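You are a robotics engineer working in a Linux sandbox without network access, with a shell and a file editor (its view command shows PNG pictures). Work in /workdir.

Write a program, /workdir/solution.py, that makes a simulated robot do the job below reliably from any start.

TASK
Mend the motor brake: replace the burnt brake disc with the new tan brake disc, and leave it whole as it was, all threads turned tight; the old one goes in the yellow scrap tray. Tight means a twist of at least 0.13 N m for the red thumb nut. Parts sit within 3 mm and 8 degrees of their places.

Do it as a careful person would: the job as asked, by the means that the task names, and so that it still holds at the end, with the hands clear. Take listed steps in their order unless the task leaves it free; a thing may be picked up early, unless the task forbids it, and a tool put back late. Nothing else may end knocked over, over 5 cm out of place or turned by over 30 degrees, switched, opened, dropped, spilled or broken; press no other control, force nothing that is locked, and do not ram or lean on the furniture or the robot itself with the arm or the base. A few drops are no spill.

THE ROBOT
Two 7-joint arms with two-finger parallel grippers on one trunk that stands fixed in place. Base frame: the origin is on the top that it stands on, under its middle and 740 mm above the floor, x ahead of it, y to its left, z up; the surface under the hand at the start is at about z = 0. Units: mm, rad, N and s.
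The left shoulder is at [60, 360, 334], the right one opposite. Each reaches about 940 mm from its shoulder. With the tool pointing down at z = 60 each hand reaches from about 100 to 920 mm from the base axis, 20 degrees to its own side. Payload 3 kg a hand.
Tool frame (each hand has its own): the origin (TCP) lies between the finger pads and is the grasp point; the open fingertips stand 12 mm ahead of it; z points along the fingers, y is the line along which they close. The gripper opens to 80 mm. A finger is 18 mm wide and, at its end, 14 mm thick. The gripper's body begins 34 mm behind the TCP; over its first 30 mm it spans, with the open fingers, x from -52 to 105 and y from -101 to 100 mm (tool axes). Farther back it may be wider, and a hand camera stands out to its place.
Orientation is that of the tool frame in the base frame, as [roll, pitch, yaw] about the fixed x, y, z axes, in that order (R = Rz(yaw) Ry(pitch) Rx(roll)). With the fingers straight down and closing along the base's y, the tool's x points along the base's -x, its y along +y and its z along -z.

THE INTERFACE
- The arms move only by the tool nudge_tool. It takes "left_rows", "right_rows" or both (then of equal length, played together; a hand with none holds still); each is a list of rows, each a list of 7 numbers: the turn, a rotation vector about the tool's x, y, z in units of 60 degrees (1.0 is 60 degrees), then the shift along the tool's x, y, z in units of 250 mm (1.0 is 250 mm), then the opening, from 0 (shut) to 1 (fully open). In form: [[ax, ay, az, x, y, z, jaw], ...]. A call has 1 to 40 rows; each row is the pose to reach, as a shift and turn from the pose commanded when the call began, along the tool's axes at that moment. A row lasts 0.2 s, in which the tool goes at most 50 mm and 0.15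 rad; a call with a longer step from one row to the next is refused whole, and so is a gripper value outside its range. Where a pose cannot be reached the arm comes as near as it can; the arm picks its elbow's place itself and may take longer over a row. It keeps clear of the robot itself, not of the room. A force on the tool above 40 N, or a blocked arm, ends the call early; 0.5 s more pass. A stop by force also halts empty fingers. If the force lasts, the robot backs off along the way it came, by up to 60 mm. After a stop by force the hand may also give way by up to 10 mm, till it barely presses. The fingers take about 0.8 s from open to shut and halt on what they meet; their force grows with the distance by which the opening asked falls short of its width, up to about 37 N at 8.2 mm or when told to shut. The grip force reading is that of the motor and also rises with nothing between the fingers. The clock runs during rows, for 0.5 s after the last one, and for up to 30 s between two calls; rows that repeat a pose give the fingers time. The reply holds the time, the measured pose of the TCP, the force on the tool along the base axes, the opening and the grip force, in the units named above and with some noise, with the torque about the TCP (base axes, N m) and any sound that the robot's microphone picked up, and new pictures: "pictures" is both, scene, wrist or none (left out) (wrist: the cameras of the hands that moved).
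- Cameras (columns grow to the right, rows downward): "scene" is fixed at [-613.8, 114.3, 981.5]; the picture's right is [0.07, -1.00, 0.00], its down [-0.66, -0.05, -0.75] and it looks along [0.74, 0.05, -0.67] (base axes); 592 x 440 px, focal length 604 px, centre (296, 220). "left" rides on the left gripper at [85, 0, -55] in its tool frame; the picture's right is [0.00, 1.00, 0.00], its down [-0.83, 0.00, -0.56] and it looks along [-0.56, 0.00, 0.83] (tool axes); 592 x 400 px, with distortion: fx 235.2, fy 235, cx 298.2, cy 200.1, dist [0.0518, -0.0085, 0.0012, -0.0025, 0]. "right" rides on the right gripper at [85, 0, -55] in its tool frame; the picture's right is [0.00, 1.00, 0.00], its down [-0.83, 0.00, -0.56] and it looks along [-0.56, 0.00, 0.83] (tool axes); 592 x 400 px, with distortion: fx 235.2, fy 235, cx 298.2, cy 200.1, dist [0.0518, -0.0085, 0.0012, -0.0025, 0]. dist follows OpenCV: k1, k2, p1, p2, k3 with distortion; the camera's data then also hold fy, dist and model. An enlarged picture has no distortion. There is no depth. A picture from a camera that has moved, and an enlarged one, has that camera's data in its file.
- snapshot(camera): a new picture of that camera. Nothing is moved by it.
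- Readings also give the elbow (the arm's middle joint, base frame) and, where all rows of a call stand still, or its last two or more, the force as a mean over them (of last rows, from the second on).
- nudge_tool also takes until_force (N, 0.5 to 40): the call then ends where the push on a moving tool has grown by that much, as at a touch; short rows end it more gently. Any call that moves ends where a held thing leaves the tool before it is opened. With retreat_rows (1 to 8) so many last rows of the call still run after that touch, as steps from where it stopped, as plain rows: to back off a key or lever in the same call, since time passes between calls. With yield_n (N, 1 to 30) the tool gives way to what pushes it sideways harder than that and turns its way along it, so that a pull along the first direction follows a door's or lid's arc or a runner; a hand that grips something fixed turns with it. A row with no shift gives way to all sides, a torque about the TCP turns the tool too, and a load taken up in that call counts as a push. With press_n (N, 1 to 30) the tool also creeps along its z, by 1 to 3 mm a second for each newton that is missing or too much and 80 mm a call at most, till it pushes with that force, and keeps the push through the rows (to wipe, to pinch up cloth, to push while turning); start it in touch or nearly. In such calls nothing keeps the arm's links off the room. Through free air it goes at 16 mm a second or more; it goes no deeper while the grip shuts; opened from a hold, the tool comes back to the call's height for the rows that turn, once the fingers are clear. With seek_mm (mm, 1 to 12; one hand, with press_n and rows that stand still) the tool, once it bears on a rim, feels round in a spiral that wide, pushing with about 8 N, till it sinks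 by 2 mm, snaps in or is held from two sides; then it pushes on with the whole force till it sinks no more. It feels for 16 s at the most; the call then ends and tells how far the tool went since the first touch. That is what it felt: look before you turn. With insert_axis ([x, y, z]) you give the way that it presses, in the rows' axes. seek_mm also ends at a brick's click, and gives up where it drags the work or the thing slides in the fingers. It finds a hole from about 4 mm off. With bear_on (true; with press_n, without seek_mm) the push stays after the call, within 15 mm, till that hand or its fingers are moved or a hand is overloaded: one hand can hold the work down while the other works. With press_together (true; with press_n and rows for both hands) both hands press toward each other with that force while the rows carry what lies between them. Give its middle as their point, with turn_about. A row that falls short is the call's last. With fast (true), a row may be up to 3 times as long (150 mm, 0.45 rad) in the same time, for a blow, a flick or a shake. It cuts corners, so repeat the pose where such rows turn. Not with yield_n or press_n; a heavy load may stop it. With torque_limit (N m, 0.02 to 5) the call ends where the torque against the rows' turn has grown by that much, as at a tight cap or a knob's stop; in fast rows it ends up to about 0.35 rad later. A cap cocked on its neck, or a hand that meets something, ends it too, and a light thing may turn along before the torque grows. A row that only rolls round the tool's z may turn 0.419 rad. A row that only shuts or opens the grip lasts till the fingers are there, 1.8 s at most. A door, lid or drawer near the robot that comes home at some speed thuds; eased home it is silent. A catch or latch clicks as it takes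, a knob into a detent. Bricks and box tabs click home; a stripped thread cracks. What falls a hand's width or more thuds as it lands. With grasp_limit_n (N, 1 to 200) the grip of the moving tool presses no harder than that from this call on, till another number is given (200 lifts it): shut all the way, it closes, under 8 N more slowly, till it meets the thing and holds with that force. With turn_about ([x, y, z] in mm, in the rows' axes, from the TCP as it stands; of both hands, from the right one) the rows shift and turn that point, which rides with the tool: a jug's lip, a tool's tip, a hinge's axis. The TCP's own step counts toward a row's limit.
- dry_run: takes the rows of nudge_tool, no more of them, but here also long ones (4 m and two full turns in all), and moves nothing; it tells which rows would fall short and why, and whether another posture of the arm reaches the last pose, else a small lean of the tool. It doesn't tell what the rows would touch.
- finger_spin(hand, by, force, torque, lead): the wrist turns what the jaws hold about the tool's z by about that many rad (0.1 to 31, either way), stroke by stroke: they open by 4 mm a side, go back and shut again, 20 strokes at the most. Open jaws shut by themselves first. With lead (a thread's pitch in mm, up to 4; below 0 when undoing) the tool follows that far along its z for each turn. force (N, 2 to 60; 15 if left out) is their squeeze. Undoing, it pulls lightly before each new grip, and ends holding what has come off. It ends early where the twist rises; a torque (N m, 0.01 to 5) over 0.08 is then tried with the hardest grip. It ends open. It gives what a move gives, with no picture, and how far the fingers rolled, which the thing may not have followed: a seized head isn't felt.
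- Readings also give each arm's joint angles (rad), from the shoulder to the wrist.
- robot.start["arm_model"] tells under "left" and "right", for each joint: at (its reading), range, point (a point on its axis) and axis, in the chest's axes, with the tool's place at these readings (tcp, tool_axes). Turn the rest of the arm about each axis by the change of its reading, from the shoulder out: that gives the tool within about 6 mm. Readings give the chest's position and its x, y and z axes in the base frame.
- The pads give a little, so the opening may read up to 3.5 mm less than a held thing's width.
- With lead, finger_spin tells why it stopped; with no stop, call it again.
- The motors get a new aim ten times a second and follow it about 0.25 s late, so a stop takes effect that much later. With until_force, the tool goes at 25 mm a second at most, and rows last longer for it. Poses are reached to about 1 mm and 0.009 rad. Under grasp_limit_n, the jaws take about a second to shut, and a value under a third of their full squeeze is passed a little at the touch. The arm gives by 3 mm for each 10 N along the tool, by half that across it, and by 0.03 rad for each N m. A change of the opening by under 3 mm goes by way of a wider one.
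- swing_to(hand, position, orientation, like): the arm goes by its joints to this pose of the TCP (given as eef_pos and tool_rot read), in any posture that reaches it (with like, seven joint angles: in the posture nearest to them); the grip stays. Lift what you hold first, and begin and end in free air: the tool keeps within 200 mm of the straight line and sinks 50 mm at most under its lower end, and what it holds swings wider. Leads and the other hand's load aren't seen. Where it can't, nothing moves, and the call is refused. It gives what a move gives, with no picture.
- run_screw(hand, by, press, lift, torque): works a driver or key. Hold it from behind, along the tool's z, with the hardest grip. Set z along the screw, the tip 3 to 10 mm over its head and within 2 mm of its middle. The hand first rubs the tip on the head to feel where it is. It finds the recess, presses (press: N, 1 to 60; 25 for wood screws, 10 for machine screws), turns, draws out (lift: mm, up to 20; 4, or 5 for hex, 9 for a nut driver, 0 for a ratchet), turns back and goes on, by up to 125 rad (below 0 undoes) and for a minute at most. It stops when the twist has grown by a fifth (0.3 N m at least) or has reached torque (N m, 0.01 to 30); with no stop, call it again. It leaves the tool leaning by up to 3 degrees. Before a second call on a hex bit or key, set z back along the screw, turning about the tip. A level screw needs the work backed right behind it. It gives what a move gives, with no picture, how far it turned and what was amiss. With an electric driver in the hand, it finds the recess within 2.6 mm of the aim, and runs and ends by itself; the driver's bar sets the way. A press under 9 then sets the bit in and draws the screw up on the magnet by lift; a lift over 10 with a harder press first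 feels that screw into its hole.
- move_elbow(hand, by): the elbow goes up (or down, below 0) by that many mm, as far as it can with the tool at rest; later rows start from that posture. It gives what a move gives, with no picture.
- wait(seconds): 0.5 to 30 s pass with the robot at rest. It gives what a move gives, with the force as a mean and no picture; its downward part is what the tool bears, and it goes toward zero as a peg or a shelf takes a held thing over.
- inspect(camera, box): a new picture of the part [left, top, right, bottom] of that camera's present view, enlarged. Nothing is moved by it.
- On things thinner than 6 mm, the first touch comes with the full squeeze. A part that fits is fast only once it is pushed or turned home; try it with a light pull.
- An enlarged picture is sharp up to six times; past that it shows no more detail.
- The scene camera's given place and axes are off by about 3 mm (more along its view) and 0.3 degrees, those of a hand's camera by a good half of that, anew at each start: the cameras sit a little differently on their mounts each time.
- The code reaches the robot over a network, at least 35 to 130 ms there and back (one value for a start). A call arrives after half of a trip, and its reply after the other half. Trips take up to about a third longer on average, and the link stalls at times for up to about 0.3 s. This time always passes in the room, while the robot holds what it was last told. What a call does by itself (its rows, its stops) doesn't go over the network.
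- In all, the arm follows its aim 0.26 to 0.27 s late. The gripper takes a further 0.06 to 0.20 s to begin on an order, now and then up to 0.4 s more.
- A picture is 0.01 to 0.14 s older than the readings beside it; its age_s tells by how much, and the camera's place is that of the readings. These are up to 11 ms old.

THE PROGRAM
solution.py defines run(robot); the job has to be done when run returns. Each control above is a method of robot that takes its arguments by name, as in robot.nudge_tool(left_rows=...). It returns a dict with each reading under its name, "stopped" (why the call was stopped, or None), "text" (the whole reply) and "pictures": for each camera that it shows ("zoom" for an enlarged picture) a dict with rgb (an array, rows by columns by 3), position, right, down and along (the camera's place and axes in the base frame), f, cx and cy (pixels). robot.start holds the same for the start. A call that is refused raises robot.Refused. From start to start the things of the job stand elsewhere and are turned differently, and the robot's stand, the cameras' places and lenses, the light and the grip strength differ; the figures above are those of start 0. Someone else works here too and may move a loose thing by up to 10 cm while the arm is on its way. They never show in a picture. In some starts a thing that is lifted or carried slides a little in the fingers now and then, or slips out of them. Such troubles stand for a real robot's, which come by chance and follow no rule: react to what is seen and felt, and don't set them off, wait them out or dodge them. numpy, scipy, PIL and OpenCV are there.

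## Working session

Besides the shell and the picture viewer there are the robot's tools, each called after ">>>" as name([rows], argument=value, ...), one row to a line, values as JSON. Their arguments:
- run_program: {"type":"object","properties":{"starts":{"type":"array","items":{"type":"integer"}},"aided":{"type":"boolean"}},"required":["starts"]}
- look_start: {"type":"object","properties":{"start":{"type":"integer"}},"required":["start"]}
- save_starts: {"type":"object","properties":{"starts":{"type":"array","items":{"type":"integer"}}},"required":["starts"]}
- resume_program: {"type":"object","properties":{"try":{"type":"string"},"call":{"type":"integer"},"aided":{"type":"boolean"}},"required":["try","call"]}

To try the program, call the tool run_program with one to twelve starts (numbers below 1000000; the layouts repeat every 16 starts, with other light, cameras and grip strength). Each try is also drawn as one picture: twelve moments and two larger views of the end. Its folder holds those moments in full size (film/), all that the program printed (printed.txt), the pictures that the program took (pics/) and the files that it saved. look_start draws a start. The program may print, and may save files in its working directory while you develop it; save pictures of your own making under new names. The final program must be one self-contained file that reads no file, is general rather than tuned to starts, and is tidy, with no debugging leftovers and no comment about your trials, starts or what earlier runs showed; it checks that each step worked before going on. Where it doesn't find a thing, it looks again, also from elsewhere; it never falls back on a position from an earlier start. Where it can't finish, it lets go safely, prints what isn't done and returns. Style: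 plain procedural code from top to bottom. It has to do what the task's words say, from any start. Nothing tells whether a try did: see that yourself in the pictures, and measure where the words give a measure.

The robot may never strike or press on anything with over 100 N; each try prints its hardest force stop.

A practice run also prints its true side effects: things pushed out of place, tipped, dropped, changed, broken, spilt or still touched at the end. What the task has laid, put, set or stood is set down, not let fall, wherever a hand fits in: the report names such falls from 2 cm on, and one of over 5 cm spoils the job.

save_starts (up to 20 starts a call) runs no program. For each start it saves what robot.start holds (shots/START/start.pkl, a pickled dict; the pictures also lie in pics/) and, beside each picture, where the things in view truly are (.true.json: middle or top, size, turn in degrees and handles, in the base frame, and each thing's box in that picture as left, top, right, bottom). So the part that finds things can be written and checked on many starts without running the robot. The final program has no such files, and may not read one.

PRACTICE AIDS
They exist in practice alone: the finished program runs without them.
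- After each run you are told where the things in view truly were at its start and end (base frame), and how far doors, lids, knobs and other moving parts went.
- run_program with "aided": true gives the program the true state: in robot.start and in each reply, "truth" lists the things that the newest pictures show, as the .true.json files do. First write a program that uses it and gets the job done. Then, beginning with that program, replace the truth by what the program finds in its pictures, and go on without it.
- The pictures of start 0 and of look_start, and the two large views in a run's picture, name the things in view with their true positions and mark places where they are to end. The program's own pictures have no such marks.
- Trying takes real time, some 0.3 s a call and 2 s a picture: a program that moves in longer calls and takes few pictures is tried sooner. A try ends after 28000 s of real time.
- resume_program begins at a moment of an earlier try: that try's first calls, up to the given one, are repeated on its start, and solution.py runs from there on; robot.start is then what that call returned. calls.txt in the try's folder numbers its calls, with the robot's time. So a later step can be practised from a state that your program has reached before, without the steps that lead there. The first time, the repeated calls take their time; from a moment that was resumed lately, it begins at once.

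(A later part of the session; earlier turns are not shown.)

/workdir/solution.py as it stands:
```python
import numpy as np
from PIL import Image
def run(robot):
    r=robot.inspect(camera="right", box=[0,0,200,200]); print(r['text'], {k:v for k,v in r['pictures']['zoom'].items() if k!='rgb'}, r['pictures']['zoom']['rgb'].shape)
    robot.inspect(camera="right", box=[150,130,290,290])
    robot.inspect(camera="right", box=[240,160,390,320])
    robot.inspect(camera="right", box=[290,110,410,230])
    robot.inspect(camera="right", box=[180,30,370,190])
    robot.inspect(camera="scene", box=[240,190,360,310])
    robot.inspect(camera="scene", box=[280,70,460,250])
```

View /workdir/pics/m.png

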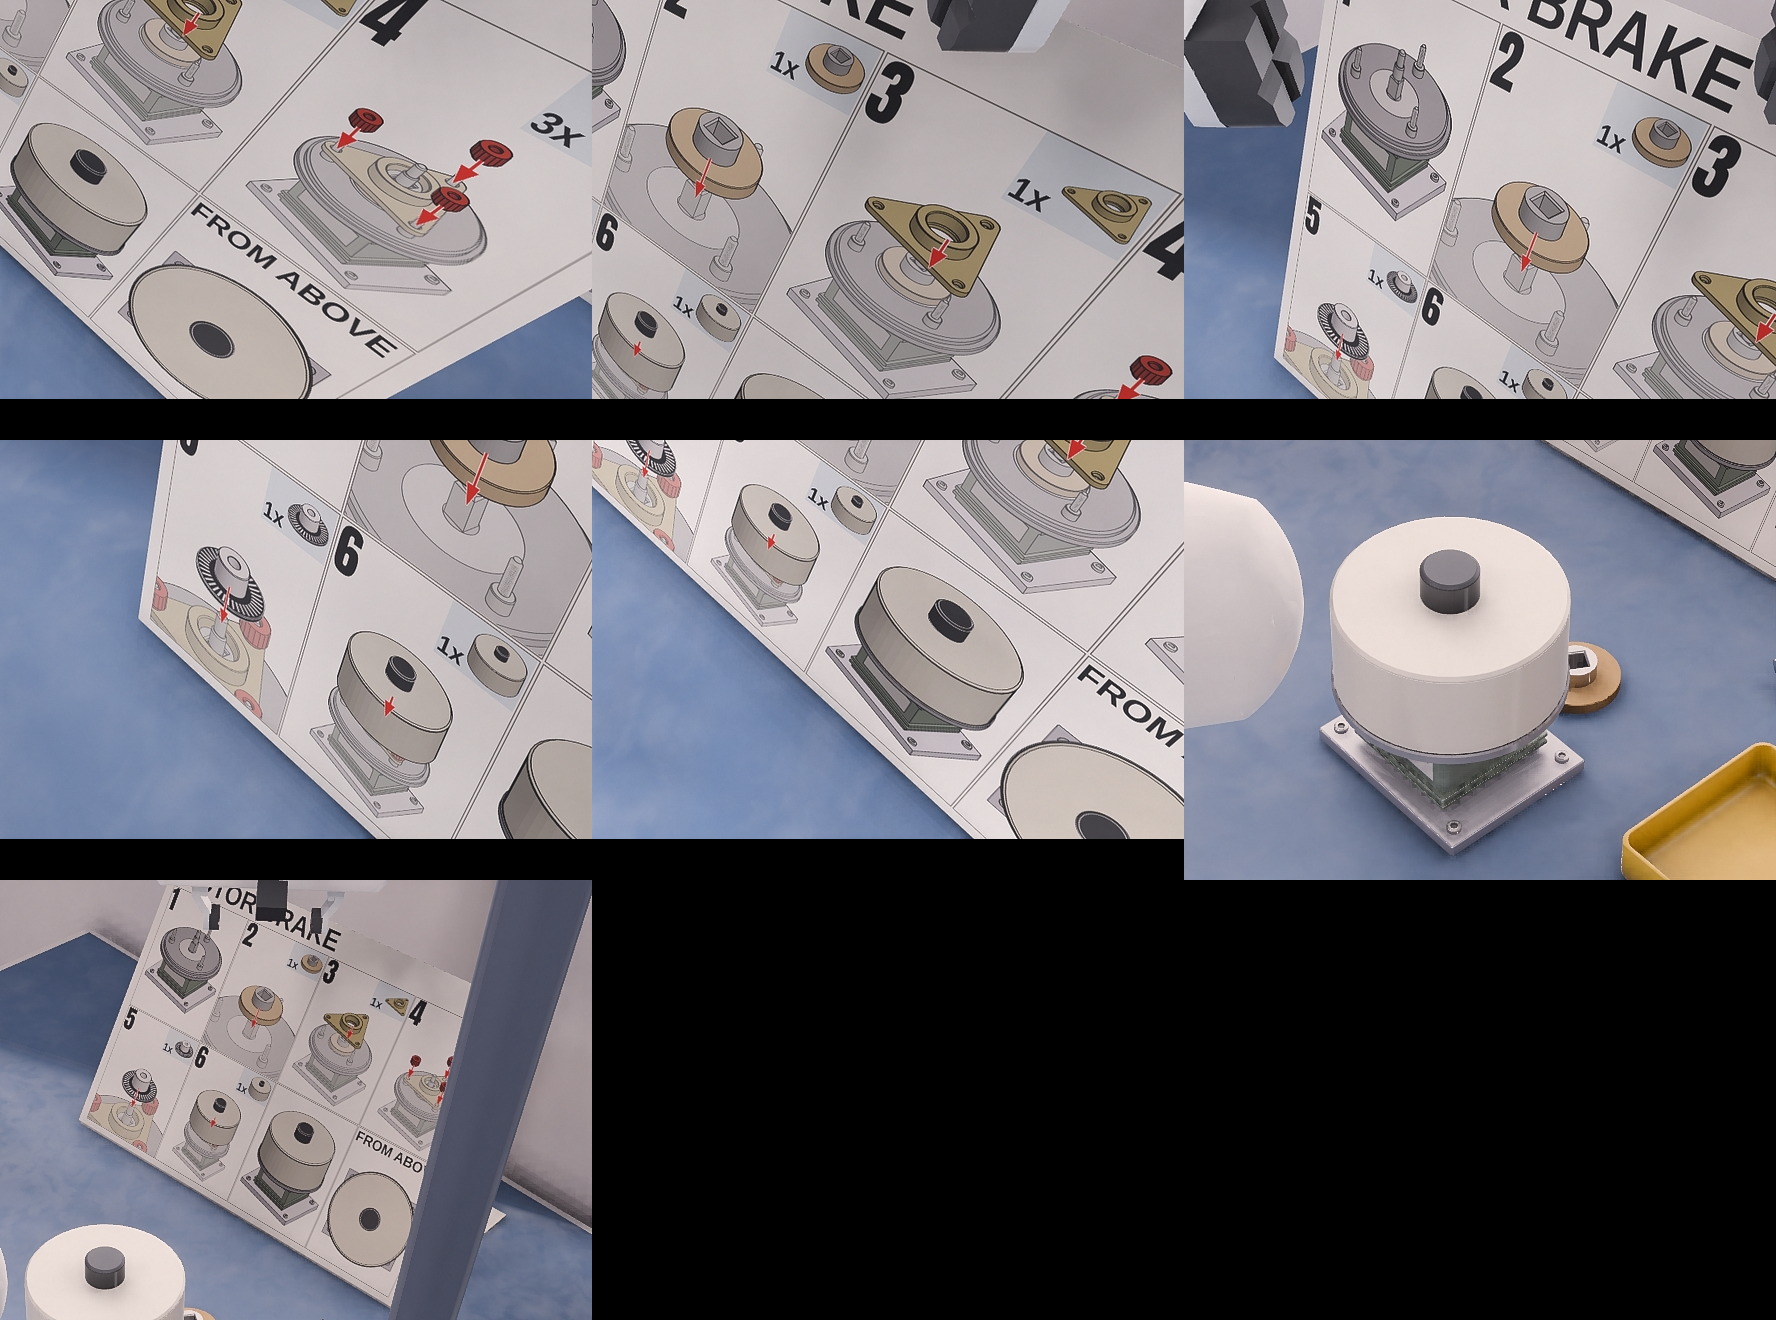

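```bash
mkdir -p /workdir/dev; cd /workdir; cat > dev/lib0.py <<'E'
import numpy as np, json, pickle, time
import cv2
from scipy.spatial.transform import Rotation as Rot
S={}
def note(r):
    S['last']=r
    for k,v in r.items():
        if k.startswith(('left_','right_')): S[k]=v
    return r
def pose(h='right'):
    return np.array(S[h+'_eef_pos'],float), Rot.from_euler('xyz',S[h+'_tool_rot']).as_matrix()
def down(psi,tilt=0.):
    return Rot.from_euler('z',psi).as_matrix()@np.diag([-1.,1,-1])@Rot.from_euler('y',tilt).as_matrix()
def rows_to(h,p,R,jaw,step=40,turn=0.13):
    p0,R0=pose(h)
    if R is None: R=R0
    d=R0.T@(np.array(p,float)-p0); w=Rot.from_matrix(R0.T@R).as_rotvec()
    n=int(max(1,np.ceil(np.linalg.norm(d)/step),np.ceil(np.linalg.norm(w)/turn)))
    return [[*(w*k/n/(np.pi/3)),*(d*k/n/250),jaw] for k in range(1,n+1)]
def move(p,R=None,jaw=None,h='right',step=40,**kw):
    if jaw is not None: S[h+'_jaw']=jaw/80
    rows=rows_to(h,p,R,S.get(h+'_jaw',1.0),step)
    r=note(S['robot'].nudge_tool(**{h+'_rows':rows},**kw))
    if r['stopped']: print('STOP',r['stopped'])
    return r
def grip(w,h='right',**kw):
    S[h+'_jaw']=w/80
    return note(S['robot'].nudge_tool(**{h+'_rows':[[0,0,0,0,0,0,w/80]]},**kw))
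def show(tag,h='right'):
    print(tag,S['last'].get('time'),S[h+'_eef_pos'],S[h+'_tool_rot'],'F',S[h+'_contact_force'],'T',S[h+'_wrist_torque'],'w',S[h+'_grip_width'],S[h+'_grip_force'],'q',S[h+'_joint angles'])
def truth(r):
    t=r.get('truth')
    if isinstance(t,dict): t=t.get('things',t)
    for x in t or []: print('   ',x)
def project(c,P):
    d=np.array(P,float)-c['position']; z=d@c['along']
    x=d@c['right']/z; y=d@c['down']/z
    if 'dist' in c:
        k1,k2,p1,p2,k3=c['dist']; r2=x*x+y*y; g=1+k1*r2+k2*r2*r2
        x,y=x*g+2*p1*x*y+p2*(r2+2*x*x), y*g+p1*(r2+2*y*y)+2*p2*x*y
    return np.stack([c['f']*x+c['cx'],c.get('fy',c['f'])*y+c['cy']],-1)
def zoom_at(P,rad,h='right'):
    p,R=pose(h)
    c=dict(S['robot'].start['pictures'][h]) if False else dict(f=235.2,cx=298.2,cy=200.1,dist=[0.0518,-0.0085,0.0012,-0.0025,0])
    c.update(position=p+R@[85,0,-55],right=R@[0,1,0],down=R@[-.828,0,-.561],along=R@[-.561,0,.828])
    u=project(c,P); z=(np.array(P)-c['position'])@c['along']; s=rad*235/z
    box=[max(0,u[0]-s*1.48),max(0,u[1]-s),min(592,u[0]+s*1.48),min(400,u[1]+s)]
    return S['robot'].inspect(camera=h,box=[int(round(b)) for b in box])
def begin(robot):
    S['robot']=robot; note(robot.start)
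    for h in('left','right'): S[h+'_jaw']=1.0 if S[h+'_grip_width']>78 else 0.0
E
cat > dev/mont.py <<'E'
import sys,glob
from PIL import Image, ImageDraw
def mont(fs,out='/workdir/pics/m.png',cols=3):
    rows=(len(fs)+cols-1)//cols
    ims=[Image.open(f) for f in fs]
    w=max(i.width for i in ims); h=max(i.height for i in ims)
    W=Image.new('RGB',(w*cols,h*rows))
    for i,(f,im) in enumerate(zip(fs,ims)):
        W.paste(im,(w*(i%cols),h*(i//cols))); ImageDraw.Draw(W).text((w*(i%cols)+4,h*(i//cols)+4),f.split('/')[-1],fill=(255,0,255))
    W.save(out)
if __name__=='__main__':
    a=sys.argv[1:]; cols=3
    if a[0].isdigit(): cols=int(a[0]); a=a[1:]
    mont(a,cols=cols)
E
cat dev/lib0.py > solution.py; cat >> solution.py <<'E'
def run(robot):
    begin(robot)
    B=np.array([293,187.,0])
    move([450,65,330],down(0.6))
    r=move(B+[0,0,260],down(1.2)); show('above'); print(r['text'])
    r=move(B+[0,0,200],down(1.2)); show('above')
    zoom_at(B+[0,0,151],30)
    r=robot.snapshot(camera='right'); truth(r)
    r=move(B+[0,0,200],down(1.2)); show('above')
    move(B+[0,0,144],down(1.2),jaw=60); show('at knob')
    grip(0); show('grip')
    r=robot.snapshot(camera='right')
    for dz in (2,5,10,20,40):
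        move(B+[0,0,144+dz],down(1.2),step=5); show('lift')
    move(B+[0,0,240],down(1.2),step=20); show('lift')
    r=note(robot.wait(seconds=1)); show('weigh')
    r=robot.snapshot(camera='scene'); truth(r)
    move([380,-200,240],down(0.6)); show('carry')
    move([380,-200,85],down(0.6)); show('low')
    r=move([380,-200,60],down(0.6),until_force=4,step=3); show('set'); print(r['text'])
    grip(60)
    move([380,-200,240],down(0.6))
    move(B+[0,0,240],down(1.2))
    move(B+[0,0,170],down(1.2))
    r=robot.snapshot(camera='right'); truth(r)
    zoom_at(B+[0,0,95],70)
    zoom_at(B+[0,0,105],30)
    r=robot.snapshot(camera='scene'); truth(r)
    robot.inspect(camera="scene", box=[240,200,350,290])
E
```

```text
(no output)
```

>>> run_program(starts=[0], aided=true)

```text
start 0: the program ran to its end; ended at 32 s after 29 calls; force stops 0; side effects: none; picture: runs/003_start0/film.png
truly, at the start (base frame, mm): tan brake disc middle [360.0, 115.0, 10.0], turned -164.0 degrees; brake cover middle [293.0, 187.0, 112.0], turned -135.0 degrees; brk scrap top [202.0, -4.0, 4.0], turned -135.0 degrees; leaflet middle [612.0, 23.0, 133.0], turned -130.0 degrees; wing nut middle [356.0, -16.0, 10.0], turned -147.0 degrees
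truly, at the end (base frame, mm): tan brake disc middle [360.0, 115.0, 10.0], turned -164.0 degrees; pressure plate middle [302.0, 179.0, 94.0], turned -135.0 degrees; red thumb nut middle [328.0, 153.0, 98.0], turned -135.0 degrees; red thumb nut middle [306.0, 235.0, 98.0], turned -135.0 degrees; red thumb nut middle [246.0, 175.0, 98.0], turned -135.0 degrees; code wheel middle [293.0, 187.0, 117.0], turned -135.0 degrees; brake cover middle [380.0, -200.0, 40.0], turned -169.0 degrees; brk scrap top [202.0, -4.0, 4.0], turned -135.0 degrees; yellow scrap tray middle [202.0, -4.0, 15.0], turned -135.0 degrees; wing nut middle [356.0, -16.0, 10.0], turned -147.0 degrees; leaflet middle [612.0, 23.0, 133.0], turned -130.0 degrees
[91.0, 105.0]}
    {'name': 'red thumb nut', 'centre': [246.0, 175.0, 98.0], 'size': [20.0, 20.0, 14.0], 'yaw': -135.0, 'tilt': 0, 'foot_top_z': [91.0, 105.0]}
    {'name': 'code wheel', 'centre': [293.0, 187.0, 117.0], 'size': [48.0, 48.0, 17.0], 'yaw': -135.0, 'tilt': 0, 'foot_top_z': [108.0, 125.0]}
    {'name': 'brake cover', 'centre': [380.0, -200.0, 40.0], 'size': [135.0, 135.0, 79.0], 'yaw': -169.0, 'tilt': 0, 'foot_top_z': [0.0, 79.0]}
    {'name': 'brk scrap', 'top': [202.0, -4.0, 4.0], 'size': [134.0, 114.0], 'yaw': -135.0}
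    {'name': 'yellow scrap tray', 'centre': [202.0, -4.0, 15.0], 'size': [140.0, 120.0, 30.0], 'yaw': -135.0, 'tilt': 0, 'foot_top_z': [0.0, 30.0]}
    {'name': 'wing nut', 'centre': [356.0, -16.0, 10.0], 'size': [38.0, 12.0, 19.0], 'yaw': -147.0, 'tilt': 0, 'foot_top_z': [0.0, 19.0]}
    {'name': 'leaflet', 'centre': [612.0, 23.0, 133.0], 'size': [420.0, 193.0, 265.0], 'yaw': -130.0, 'tilt': 0, 'foot_top_z': [0.0, 265.0]}
    {'name': 'tan brake disc', 'centre': [360.0, 115.0, 10.0], 'size': [56.0, 56.0, 19.0], 'yaw': -164.0, 'tilt': 0, 'foot_top_z': [0.0, 19.0]}
    {'name': 'pressure plate', 'centre': [302.0, 179.0, 94.0], 'size': [103.0, 91.0, 17.0], 'yaw': -135.0, 'tilt': 0, 'foot_top_z': [86.0, 103.0]}
    {'name': 'red thumb nut', 'centre': [328.0, 153.0, 98.0], 'size': [20.0, 20.0, 14.0], 'yaw': -135.0, 'tilt': 0, 'foot_top_z': [91.0, 105.0]}
    {'name': 'red thumb nut', 'centre': [306.0, 235.0, 98.0], 'size': [20.0, 20.0, 14.0], 'yaw': -135.0, 'tilt': 0, 'foot_top_z': [91.0, 105.0]}
    {'name': 'red thumb nut', 'centre': [246.0, 175.0, 98.0], 'size': [20.0, 20.0, 14.0], 'yaw': -135.0, 'tilt': 0, 'foot_top_z': [91.0, 105.0]}
    {'name': 'code wheel', 'centre': [293.0, 187.0, 117.0], 'size': [48.0, 48.0, 17.0], 'yaw': -135.0, 'tilt': 0, 'foot_top_z': [108.0, 125.0]}
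    {'name': 'brake cover', 'centre': [380.0, -200.0, 40.0], 'size': [135.0, 135.0, 79.0], 'yaw': -169.0, 'tilt': 0, 'foot_top_z': [0.0, 79.0]}
    {'name': 'brk scrap', 'top': [202.0, -4.0, 4.0], 'size': [134.0, 114.0], 'yaw': -135.0}
    {'name': 'yellow scrap tray', 'centre': [202.0, -4.0, 15.0], 'size': [140.0, 120.0, 30.0], 'yaw': -135.0, 'tilt': 0, 'foot_top_z': [0.0, 30.0]}
    {'name': 'wing nut', 'centre': [356.0, -16.0, 10.0], 'size': [38.0, 12.0, 19.0], 'yaw': -147.0, 'tilt': 0, 'foot_top_z': [0.0, 19.0]}
    {'name': 'leaflet', 'centre': [612.0, 23.0, 133.0], 'size': [420.0, 193.0, 265.0], 'yaw': -130.0, 'tilt': 0, 'foot_top_z': [0.0, 265.0]}
```

```bash
cd /workdir; grep -v "^    {" runs/003_start0/printed.txt | cut -c1-260; ls runs/003_start0/pics/*.png; python3 dev/mont.py runs/003_start0/pics/0{0[1-9],1}*.png
```

```text
above 3.6 [293.3, 186.1, 259.4] [-3.137, -0.005, -1.941] F [-0.5, -0.4, 0.1] T [-0.02, 0.0, -0.01] w 79.9 0.0 q [0.819, 0.229, 0.367, 1.983, -0.106, 0.953, 0.04]
time: 3.6
left_eef_pos: [326.3, 424.2, 318.8]
left_tool_rot: [-3.141, 0.0, -3.141]
left_contact_force: [0.0, -0.3, 0.8]
left_wrist_torque: [-0.02, 0.01, 0.02]
left_grip_width: 80.0
left_grip_force: 0.1
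left_joint angles: [-0.012, -0.937, -0.209, 2.866, -0.182, 1.208, -0.073]
left_elbow: [-147.0, 375.2, 586.9]
right_eef_pos: [293.3, 186.1, 259.4]
right_tool_rot: [-3.137, -0.005, -1.941]
right_contact_force: [-0.5, -0.4, 0.1]
right_wrist_torque: [-0.02, 0.0, -0.01]
right_grip_width: 79.9
right_grip_force: 0.0
right_joint angles: [0.819, 0.229, 0.367, 1.983, -0.106, 0.953, 0.04]
right_elbow: [138.6, -233.7, 624.5]
right joints allow a turn about the tool's z of: [2.094, -4.189]
chest position: [-0.2, 0.1, 334.1]
chest axes: [[1.0, 0.0001, 0.0], [-0.0001, 1.0, 0.0], [0.0, 0.0, 1.0]]
above 4.7 [293.4, 187.1, 199.4] [-3.14, 0.003, -1.943] F [0.8, -0.4, -0.1] T [0.01, 0.04, 0.01] w 79.9 0.1 q [0.827, 0.318, 0.354, 2.033, -0.15, 0.812, 0.072]
above 5.9 [292.9, 187.3, 200.4] [-3.141, 0.003, -1.943] F [-0.9, 0.2, -0.1] T [-0.02, -0.04, 0.01] w 79.9 0.1 q [0.827, 0.314, 0.356, 2.035, -0.15, 0.813, 0.072]
at knob 6.9 [293.0, 186.8, 143.8] [3.135, -0.002, -1.942] F [0.5, -0.2, 0.5] T [-0.01, -0.09, -0.03] w 60.2 0.0 q [0.843, 0.419, 0.332, 2.049, -0.197, 0.705, 0.099]
grip 8.2 [293.1, 186.6, 143.5] [3.136, 0.0, -1.942] F [0.1, 0.3, 0.7] T [0.02, -0.04, 0.02] w 33.7 37.0 q [0.843, 0.419, 0.332, 2.051, -0.197, 0.703, 0.101]
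lift 9.2 [293.4, 186.6, 143.7] [3.136, -0.001, -1.942] F [4.1, -1.0, -3.3] T [0.27, 0.21, -0.01] w 33.7 37.2 q [0.843, 0.419, 0.332, 2.049, -0.199, 0.705, 0.101]
lift 10.3 [292.2, 188.0, 151.6] [-3.135, -0.005, -1.943] F [-0.7, -0.6, -1.5] T [0.01, 0.0, -0.01] w 33.7 37.1 q [0.85, 0.407, 0.33, 2.042, -0.204, 0.73, 0.11]
lift 11.1 [292.8, 187.2, 153.9] [-3.138, 0.004, -1.934] F [-0.2, -0.6, -1.1] T [-0.03, 0.01, -0.01] w 33.7 36.7 q [0.843, 0.398, 0.335, 2.051, -0.199, 0.719, 0.096]
lift 12.4 [293.5, 187.1, 164.1] [3.136, -0.002, -1.944] F [0.4, 0.4, -1.7] T [0.0, 0.02, -0.03] w 33.7 37.2 q [0.833, 0.38, 0.344, 2.044, -0.178, 0.745, 0.087]
lift 13.9 [292.2, 186.6, 183.5] [-3.138, 0.003, -1.944] F [0.1, 0.3, -1.1] T [-0.03, -0.06, 0.0] w 33.7 37.1 q [0.831, 0.342, 0.351, 2.046, -0.169, 0.778, 0.086]
lift 15.1 [292.3, 186.2, 240.7] [3.14, -0.007, -1.942] F [-0.1, 0.0, -2.5] T [0.0, -0.01, 0.01] w 33.7 36.7 q [0.812, 0.253, 0.375, 2.002, -0.115, 0.913, 0.047]
weigh 16.8 [292.3, 186.4, 240.7] [3.141, -0.005, -1.943] F [0.5, 0.7, -2.3] T [-0.02, 0.04, 0.0] w 33.7 37.4 q [0.812, 0.255, 0.375, 2.002, -0.117, 0.911, 0.049]
carry 20.3 [381.9, -197.8, 239.4] [3.141, 0.003, -2.538] F [-0.5, 0.4, -0.9] T [0.03, 0.05, 0.01] w 33.7 37.0 q [0.466, -0.443, 0.002, 2.786, 0.002, 0.796, -0.138]
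low 21.8 [380.9, -199.3, 85.5] [-3.142, 0.0, -2.539] F [-0.1, 1.0, -1.3] T [0.0, -0.05, 0.01] w 33.7 37.0 q [0.456, 0.051, 0.007, 2.848, 0.0, 0.241, -0.138]
STOP stopped in row 7 (right hand): the force on the tool changed by as much as was asked; the commanded pose now lies on the row's line, as far along as the tool got
set 23.7 [379.9, -200.5, 71.4] [3.138, 0.0, -2.539] F [-0.7, -0.4, -0.1] T [0.06, 0.03, -0.01] w 33.7 36.7 q [0.452, 0.105, 0.012, 2.845, 0.007, 0.192, -0.147]
time: 23.7
left_eef_pos: [326.5, 424.1, 318.8]
left_tool_rot: [-3.141, 0.0, -3.141]
left_contact_force: [-0.7, -0.2, 0.3]
left_wrist_torque: [0.02, 0.0, 0.02]
left_grip_width: 80.0
left_grip_force: 0.1
left_joint angles: [-0.012, -0.937, -0.209, 2.866, -0.18, 1.208, -0.073]
left_elbow: [-147.0, 375.2, 586.9]
right_eef_pos: [379.9, -200.5, 71.4]
right_tool_rot: [3.138, 0.0, -2.539]
right_contact_force: [-0.7, -0.4, -0.1]
right_wrist_torque: [0.06, 0.03, -0.01]
right_grip_width: 33.7
right_grip_force: 36.7
right_joint angles: [0.452, 0.105, 0.012, 2.845, 0.007, 0.192, -0.147]
right_elbow: [164.2, -307.4, 637.3]
right joints allow a turn about the tool's z of: [2.967, -4.363]
chest position: [-0.2, 0.1, 334.1]
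chest axes: [[1.0, 0.0, 0.0], [0.0, 1.0, 0.0], [0.0, 0.0, 1.0]]
stopped in row 7 (right hand): the force on the tool changed by as much as was asked; the commanded pose now lies on the row's line, as far along as the tool got
runs/003_start0/pics/000_left.png
runs/003_start0/pics/000_right.png
runs/003_start0/pics/000_scene.png
runs/003_start0/pics/004_zoom.png
runs/003_start0/pics/005_right.png
runs/003_start0/pics/010_right.png
runs/003_start0/pics/020_scene.png
runs/003_start0/pics/030_right.png
runs/003_start0/pics/031_zoom.png
runs/003_start0/pics/032_zoom.png
runs/003_start0/pics/033_scene.png
runs/003_start0/pics/034_zoom.png
```

View /workdir/runs/003_start0/film.png

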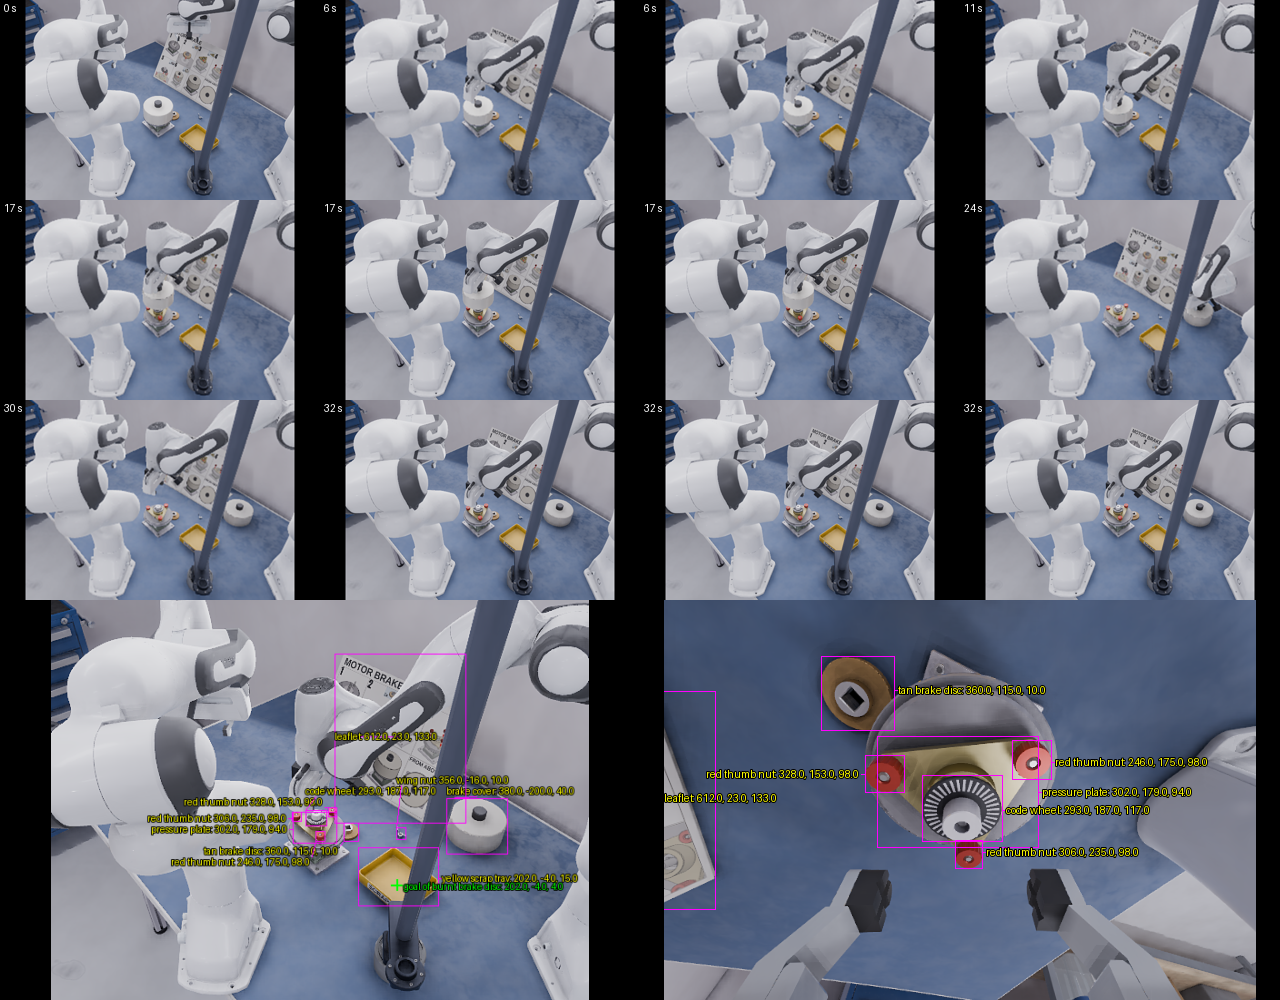

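View /workdir/pics/m.png

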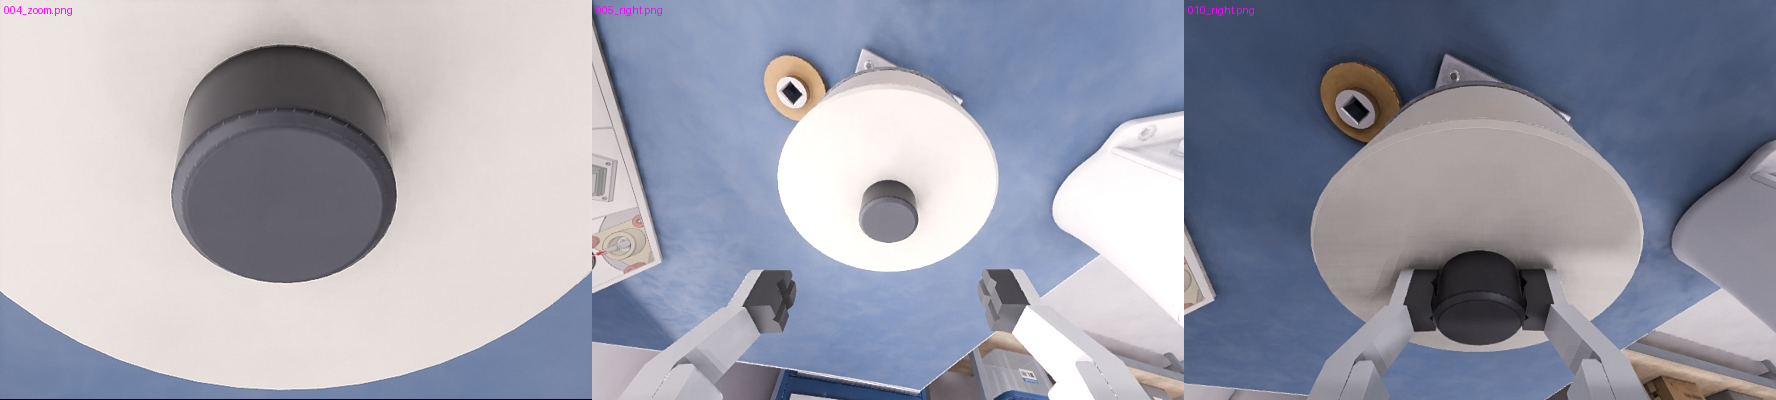

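```bash
cd /workdir; python3 dev/mont.py 2 runs/003_start0/pics/03[0124]*.png; cat runs/003_start0/calls.txt | tail -8
```

```text
22 27.4 s nudge_tool
23 30.1 s nudge_tool
24 31.2 s nudge_tool
25 31.3 s snapshot
26 31.5 s inspect
27 31.7 s inspect
28 31.8 s snapshot
29 32.0 s inspect
```

View /workdir/pics/m.png

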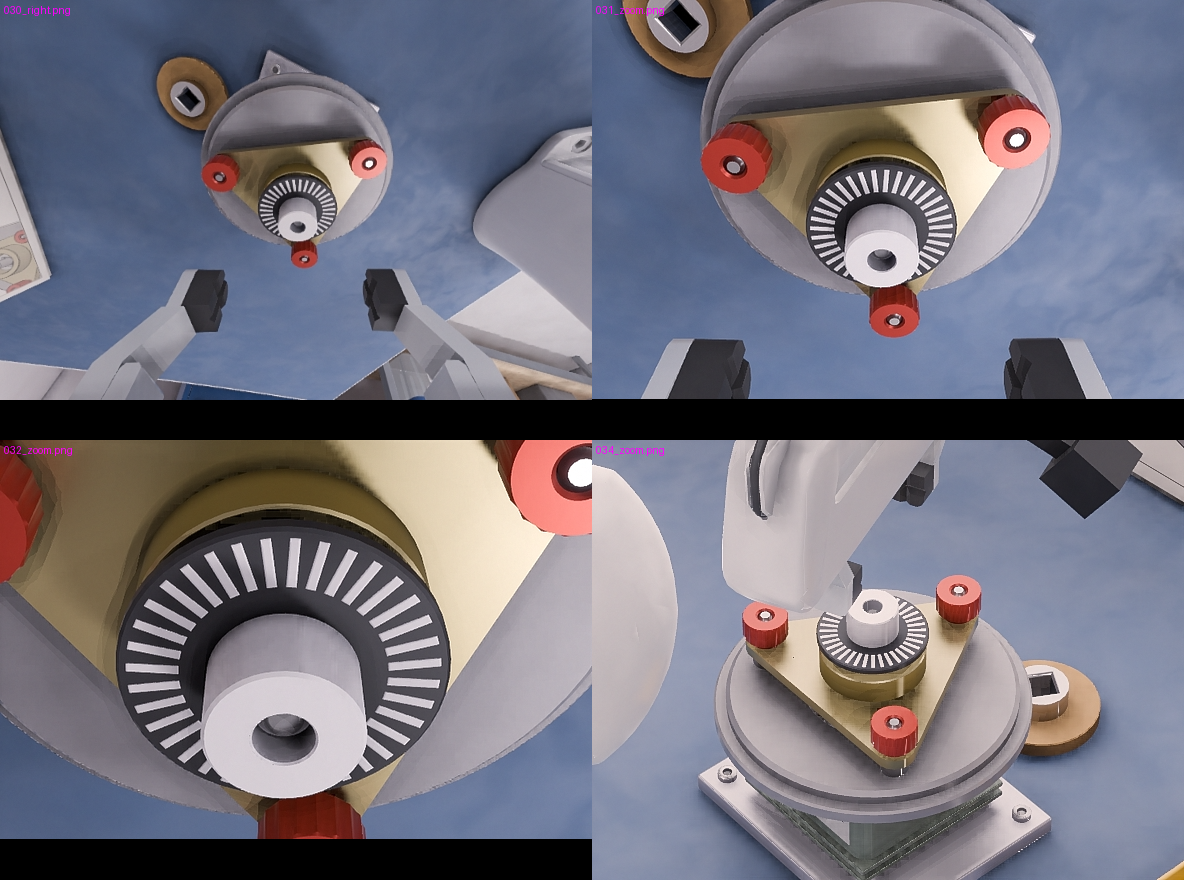

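```bash
cd /workdir; cat dev/lib0.py > solution.py; cat >> solution.py <<'E'
def run(robot):
    begin(robot); S['right_jaw']=0.75
    note(robot.wait(seconds=0.5))
    B=np.array([293.3,187.4,0])
    move(B+[0,0,140],down(1.2),jaw=36); show('a')
    move(B+[0,0,124],down(1.2),step=10); show('a')
    grip(0); show('grip')
    zoom_at(B+[0,0,120],30)
    for dz in (2,4,6,10,15,20,40):
        move(B+[0,0,124+dz],down(1.2),step=3); show('lift')
    zoom_at(B+[0,0,110],30)
    move(B+[0,0,200],down(1.2))
    move([450,-90,200],down(0.6)); move([450,-90,30],down(0.6))
    r=move([450,-90,5],down(0.6),until_force=4,step=3); show('set')
    grip(36); move([450,-90,60],down(0.6)); zoom_at([450,-90,10],35)
    move([450,-90,200],down(0.6))
    move(B+[0,0,200],down(1.2))
    move(B+[0,0,150],down(1.2))
    zoom_at(B+[0,0,105],30)
    N=np.array([327.9,152.8,0])
    move(N+[0,0,130],down(2.356),jaw=30)
    move(N+[0,0,106],down(2.356),step=10); show('nut')
    zoom_at(N+[0,0,105],30)
    for i in range(3):
        r=note(robot.finger_spin(hand='right',by=-12,force=15,lead=-1.0)); print(r['text'].split('chest axes')[1]); show('spin')
        zoom_at(N+[0,0,105],30)
        if S['right_grip_width']<22: break
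    r=robot.snapshot(camera='right'); truth(r)
    robot.inspect(camera="scene", box=[240,200,350,290])
E
```

```text
(no output)
```

>>> resume_program(try="runs/003_start0", call=24, aided=true)

```text
start 0: the program crashed; ended at 49 s after 17 calls; force stops 1, the hardest at 40 N; side effects: brk wheel is still touched; picture: runs/004_start0/film.png
truly, at the start (base frame, mm): tan brake disc middle [360.0, 115.0, 10.0], turned -164.0 degrees; brake cover middle [293.0, 187.0, 112.0], turned -135.0 degrees; brk scrap top [202.0, -4.0, 4.0], turned -135.0 degrees; leaflet middle [612.0, 23.0, 133.0], turned -130.0 degrees; wing nut middle [356.0, -16.0, 10.0], turned -147.0 degrees
truly, at the end (base frame, mm): tan brake disc middle [360.0, 115.0, 10.0], turned -164.0 degrees; pressure plate middle [302.0, 179.0, 94.0], turned -135.0 degrees; red thumb nut middle [328.0, 153.0, 98.0], turned -135.0 degrees; red thumb nut middle [306.0, 235.0, 98.0], turned -135.0 degrees; red thumb nut middle [246.0, 175.0, 98.0], turned -135.0 degrees; code wheel middle [451.0, -89.0, 150.0], turned -170.0 degrees; brake cover middle [380.0, -200.0, 40.0], turned -169.0 degrees; burnt brake disc middle [293.0, 187.0, 88.0], turned -135.0 degrees; brk scrap top [202.0, -4.0, 4.0], turned -135.0 degrees; wing nut middle [356.0, -16.0, 10.0], turned -147.0 degrees; leaflet middle [623.0, 6.0, 133.0], turned -125.0 degrees; yellow scrap tray middle [202.0, -4.0, 15.0], turned -135.0 degrees
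38.9] [-3.14, 0.0, -1.946] F [-0.3, -0.1, -0.1] T [0.06, 0.01, -0.02] w 35.4 0.0 q [0.857, 0.426, 0.318, 2.051, -0.206, 0.695, 0.11]
a 34.7 [293.3, 187.5, 124.2] [-3.14, -0.002, -1.936] F [-0.5, -0.9, 0.2] T [0.0, -0.02, -0.04] w 35.4 0.0 q [0.862, 0.457, 0.311, 2.047, -0.222, 0.67, 0.112]
grip 36.0 [293.6, 187.4, 124.4] [-3.14, -0.002, -1.936] F [1.4, -0.7, 0.2] T [-0.01, -0.01, -0.02] w 20.8 37.3 q [0.862, 0.457, 0.309, 2.047, -0.222, 0.67, 0.112]
lift 37.0 [293.6, 187.4, 124.4] [-3.14, -0.002, -1.943] F [1.3, 0.6, -2.0] T [0.04, -0.04, 0.05] w 20.8 37.2 q [0.864, 0.457, 0.309, 2.047, -0.22, 0.67, 0.117]
lift 38.1 [293.7, 187.8, 129.0] [3.131, 0.004, -1.944] F [0.6, -0.5, 0.8] T [0.02, 0.0, 0.01] w 20.8 37.1 q [0.852, 0.447, 0.319, 2.049, -0.202, 0.672, 0.103]
lift 39.0 [293.1, 187.4, 129.9] [-3.14, -0.002, -1.943] F [1.5, -0.6, -0.4] T [0.0, -0.03, 0.0] w 20.8 36.9 q [0.862, 0.447, 0.312, 2.047, -0.216, 0.679, 0.115]
lift 40.0 [293.2, 187.3, 133.5] [-3.14, -0.002, -1.943] F [0.5, -0.5, -0.4] T [-0.02, -0.01, -0.03] w 20.8 37.0 q [0.859, 0.438, 0.314, 2.047, -0.211, 0.686, 0.112]
lift 41.1 [293.0, 187.3, 139.4] [-3.14, -0.002, -1.944] F [-0.7, 0.4, 0.3] T [0.02, -0.02, 0.0] w 20.8 37.3 q [0.857, 0.426, 0.319, 2.047, -0.206, 0.698, 0.108]
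lift 42.2 [292.8, 187.4, 144.1] [3.14, 0.007, -1.935] F [0.3, -0.1, 0.2] T [0.02, 0.0, -0.03] w 20.8 36.5 q [0.848, 0.415, 0.326, 2.054, -0.199, 0.695, 0.094]
lift 44.3 [293.2, 187.5, 163.9] [-3.14, 0.0, -1.943] F [0.5, 0.4, -0.2] T [0.0, -0.04, 0.0] w 20.8 36.8 q [0.845, 0.38, 0.335, 2.044, -0.183, 0.744, 0.094]
STOP stopped in row 3 (right hand): the force on the tool passed its limit at 40 N (the readings are from after the stop); the commanded pose is now the measured one
Traceback (most recent call last):
  File "solution.py", line 65, in run
    r=move([450,-90,5],down(0.6),until_force=4,step=3); show('set')
  File "solution.py", line 23, in move
    r=note(S['robot'].nudge_tool(**{h+'_rows':rows},**kw))
           ~~~~~~~~~~~~~~~~~~~~~^^^^^^^^^^^^^^^^^^^^^^^^^
Refused: the rows must be a list of 1 to 40 entries
```

```bash
cd /workdir; cat dev/lib0.py > solution.py; cat >> solution.py <<'E'
def run(robot):
    begin(robot); S['right_jaw']=0.75
    note(robot.wait(seconds=0.5))
    move([200,650,420],down(1.0),h='left'); show('left','left')
    B=np.array([293.3,187.4,0])
    move(B+[0,0,140],down(1.2),jaw=36); show('a')
    move(B+[0,0,124],down(1.2),step=10); show('a')
    grip(0); show('grip')
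    zoom_at(B+[0,0,120],30)
    move(B+[0,0,160],down(1.2),step=5); show('lift')
    zoom_at(B+[0,0,110],30)
    move(B+[0,0,200],down(1.2))
    move([450,330,200],down(0.8)); move([450,330,30],down(0.8))
    r=move([450,330,5],down(0.8),until_force=4,step=3); show('set')
    grip(36); move([450,330,60],down(0.8)); zoom_at([450,330,10],35)
    move([450,330,200],down(0.8))
    move(B+[0,0,200],down(1.2))
    move(B+[0,0,150],down(1.2))
    zoom_at(B+[0,0,105],30)
    N=np.array([327.9,152.8,0])
    move(N+[0,0,130],down(2.356),jaw=30)
    move(N+[0,0,106],down(2.356),step=10); show('nut')
    zoom_at(N+[0,0,105],30)
    for i in range(3):
        r=note(robot.finger_spin(hand='right',by=-12,force=15,lead=-1.0)); print(r['text'].split('chest axes')[1]); show('spin')
        zoom_at(N+[0,0,105],30)
        if S['right_grip_width']<22: break
    r=robot.snapshot(camera='right'); truth(r)
    robot.inspect(camera="scene", box=[240,200,350,290])
E
```

```text
(no output)
```

>>> resume_program(try="runs/003_start0", call=24, aided=true)

```text
start 0: the program ran to its end; ended at 89 s after 28 calls; force stops 1, the hardest at 51 N; side effects: brk nut is still touched; picture: runs/005_start0/film.png
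truly, at the start (base frame, mm): tan brake disc middle [360.0, 115.0, 10.0], turned -164.0 degrees; brake cover middle [293.0, 187.0, 112.0], turned -135.0 degrees; brk scrap top [202.0, -4.0, 4.0], turned -135.0 degrees; leaflet middle [612.0, 23.0, 133.0], turned -130.0 degrees; wing nut middle [356.0, -16.0, 10.0], turned -147.0 degrees
truly, at the end (base frame, mm): tan brake disc middle [360.0, 115.0, 10.0], turned -164.0 degrees; pressure plate middle [302.0, 179.0, 95.0], turned -135.0 degrees; red thumb nut middle [328.0, 153.0, 98.0], turned 52.0 degrees; red thumb nut middle [306.0, 235.0, 98.0], turned -135.0 degrees; red thumb nut middle [246.0, 175.0, 98.0], turned -135.0 degrees; code wheel middle [450.0, 330.0, 9.0], turned -158.0 degrees; brake cover middle [380.0, -200.0, 40.0], turned -169.0 degrees; burnt brake disc middle [294.0, 188.0, 88.0], turned -135.0 degrees; brk scrap top [202.0, -4.0, 4.0], turned -135.0 degrees; wing nut middle [356.0, -16.0, 10.0], turned -147.0 degrees; yellow scrap tray middle [202.0, -4.0, 15.0], turned -135.0 degrees; leaflet middle [612.0, 23.0, 133.0], turned -130.0 degrees
 0.04, -0.01] w 29.6 0.0 q [0.6, 0.49, 0.485, 2.103, -0.384, 0.635, -1.004]
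: [[1.0, 0.0, 0.0], [0.0, 1.0, 0.0], [0.0, 0.0, 1.0]]
stops so far: 1, the hardest at 51 N
stopped: the force on the tool passed its limit at 51 N (the readings are from after the stop); the commanded pose is now the measured one
fingers rolled: -2.618
strokes: 2
spin 82.5 [325.0, 138.2, 106.7] [-3.134, 0.019, 1.122] F [-1.4, -3.0, 1.4] T [0.03, 0.13, 0.21] w 77.4 0.0 q [0.229, 0.618, 0.853, 2.114, -0.695, 0.742, -2.723]
: [[1.0, 0.0, 0.0], [0.0, 1.0, 0.0], [0.0, 0.0, 1.0]]
stops so far: 1, the hardest at 51 N
fingers rolled: 0.0
strokes: 0
stopped: the jaws are shut, and hold nothing
spin 88.7 [320.6, 135.5, 107.0] [-3.136, 0.023, 1.112] F [-0.5, -0.7, 0.2] T [0.02, 0.02, 0.0] w 0.0 28.3 q [0.227, 0.607, 0.859, 2.128, -0.689, 0.74, -2.709]
    {'name': 'tan brake disc', 'centre': [360.0, 115.0, 10.0], 'size': [56.0, 56.0, 19.0], 'yaw': -164.0, 'tilt': 0, 'foot_top_z': [0.0, 19.0]}
    {'name': 'pressure plate', 'centre': [302.0, 179.0, 95.0], 'size': [103.0, 91.0, 17.0], 'yaw': -135.0, 'tilt': 0, 'foot_top_z': [86.0, 103.0]}
    {'name': 'red thumb nut', 'centre': [328.0, 153.0, 98.0], 'size': [20.0, 20.0, 14.0], 'yaw': 52.0, 'tilt': 0, 'foot_top_z': [91.0, 105.0]}
    {'name': 'red thumb nut', 'centre': [306.0, 235.0, 98.0], 'size': [20.0, 20.0, 14.0], 'yaw': -135.0, 'tilt': 0, 'foot_top_z': [91.0, 105.0]}
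    {'name': 'red thumb nut', 'centre': [246.0, 175.0, 98.0], 'size': [20.0, 20.0, 14.0], 'yaw': -135.0, 'tilt': 0, 'foot_top_z': [91.0, 105.0]}
    {'name': 'code wheel', 'centre': [450.0, 330.0, 9.0], 'size': [48.0, 48.0, 17.0], 'yaw': -158.0, 'tilt': 0, 'foot_top_z': [0.0, 17.0]}
    {'name': 'brake cover', 'centre': [380.0, -200.0, 40.0], 'size': [135.0, 135.0, 79.0], 'yaw': -169.0, 'tilt': 0, 'foot_top_z': [0.0, 79.0]}
    {'name': 'burnt brake disc', 'centre': [294.0, 188.0, 88.0], 'size': [56.0, 56.0, 19.0], 'yaw': -135.0, 'tilt': 0, 'foot_top_z': [78.0, 97.0]}
    {'name': 'brk scrap', 'top': [202.0, -4.0, 4.0], 'size': [134.0, 114.0], 'yaw': -135.0}
    {'name': 'wing nut', 'centre': [356.0, -16.0, 10.0], 'size': [38.0, 12.0, 19.0], 'yaw': -147.0, 'tilt': 0, 'foot_top_z': [0.0, 19.0]}
    {'name': 'yellow scrap tray', 'centre': [202.0, -4.0, 15.0], 'size': [140.0, 120.0, 30.0], 'yaw': -135.0, 'tilt': 0, 'foot_top_z': [0.0, 30.0]}
    {'name': 'leaflet', 'centre': [612.0, 23.0, 133.0], 'size': [420.0, 193.0, 265.0], 'yaw': -130.0, 'tilt': 0, 'foot_top_z': [0.0, 265.0]}
```

```bash
cd /workdir; grep -v "^    {" runs/005_start0/printed.txt | cut -c1-260; cat runs/005_start0/calls.txt | tail -14; python3 dev/mont.py runs/005_start0/pics/*zoom.png
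```

```text
left 34.7 [200.2, 650.5, 420.6] [3.141, 0.003, -2.147] F [0.2, -0.6, -0.5] T [-0.04, 0.01, -0.02] w 80.0 0.2 q [-0.538, -0.853, -0.428, 2.512, -0.321, 1.442, 0.208]
a 36.1 [293.1, 187.0, 138.8] [-3.14, 0.0, -1.946] F [-0.9, 0.2, -0.6] T [0.0, 0.0, -0.01] w 35.7 0.0 q [0.852, 0.428, 0.325, 2.049, -0.211, 0.696, 0.113]
a 37.1 [293.7, 188.0, 123.9] [3.136, -0.005, -1.936] F [-0.5, 0.4, -0.1] T [-0.03, -0.07, 0.02] w 35.7 0.0 q [0.852, 0.463, 0.321, 2.042, -0.218, 0.675, 0.108]
grip 38.4 [294.0, 187.9, 124.0] [3.136, -0.005, -1.936] F [2.4, -0.2, -0.9] T [-0.01, -0.03, 0.03] w 20.9 37.4 q [0.852, 0.461, 0.319, 2.042, -0.22, 0.675, 0.108]
lift 40.9 [292.9, 187.2, 159.8] [-3.14, -0.002, -1.944] F [-0.1, 0.6, 0.0] T [-0.01, 0.02, -0.02] w 20.9 37.4 q [0.84, 0.389, 0.339, 2.046, -0.192, 0.738, 0.101]
STOP stopped in row 7 (right hand): the force on the tool changed by as much as was asked; the commanded pose now lies on the row's line, as far along as the tool got
set 47.8 [449.8, 330.3, 16.2] [-3.14, 0.003, -2.34] F [-0.6, -0.2, 0.9] T [0.02, 0.0, 0.0] w 20.9 36.4 q [0.979, 1.333, 0.182, 0.733, -0.204, 1.086, 0.316]
nut 58.5 [327.2, 152.3, 106.6] [3.14, -0.003, -0.787] F [-0.7, -1.1, 1.1] T [0.05, 0.04, -0.01] w 29.6 0.0 q [0.6, 0.49, 0.485, 2.103, -0.384, 0.635, -1.004]
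: [[1.0, 0.0, 0.0], [0.0, 1.0, 0.0], [0.0, 0.0, 1.0]]
stops so far: 1, the hardest at 51 N
stopped: the force on the tool passed its limit at 51 N (the readings are from after the stop); the commanded pose is now the measured one
fingers rolled: -2.618
strokes: 2
spin 82.5 [325.0, 138.2, 106.7] [-3.134, 0.019, 1.122] F [-1.4, -3.0, 1.4] T [0.03, 0.13, 0.21] w 77.4 0.0 q [0.229, 0.618, 0.853, 2.114, -0.695, 0.742, -2.723]
: [[1.0, 0.0, 0.0], [0.0, 1.0, 0.0], [0.0, 0.0, 1.0]]
stops so far: 1, the hardest at 51 N
fingers rolled: 0.0
strokes: 0
stopped: the jaws are shut, and hold nothing
spin 88.7 [320.6, 135.5, 107.0] [-3.136, 0.023, 1.112] F [-0.5, -0.7, 0.2] T [0.02, 0.02, 0.0] w 0.0 28.3 q [0.227, 0.607, 0.859, 2.128, -0.689, 0.74, -2.709]
39 50.0 s inspect
40 51.5 s nudge_tool
41 53.6 s nudge_tool
42 54.7 s nudge_tool
43 54.8 s inspect
44 57.3 s nudge_tool
45 58.5 s nudge_tool
46 58.7 s inspect
47 82.5 s finger_spin
48 82.7 s inspect
49 88.7 s finger_spin
50 88.9 s inspect
51 89.0 s snapshot
52 89.2 s inspect
```

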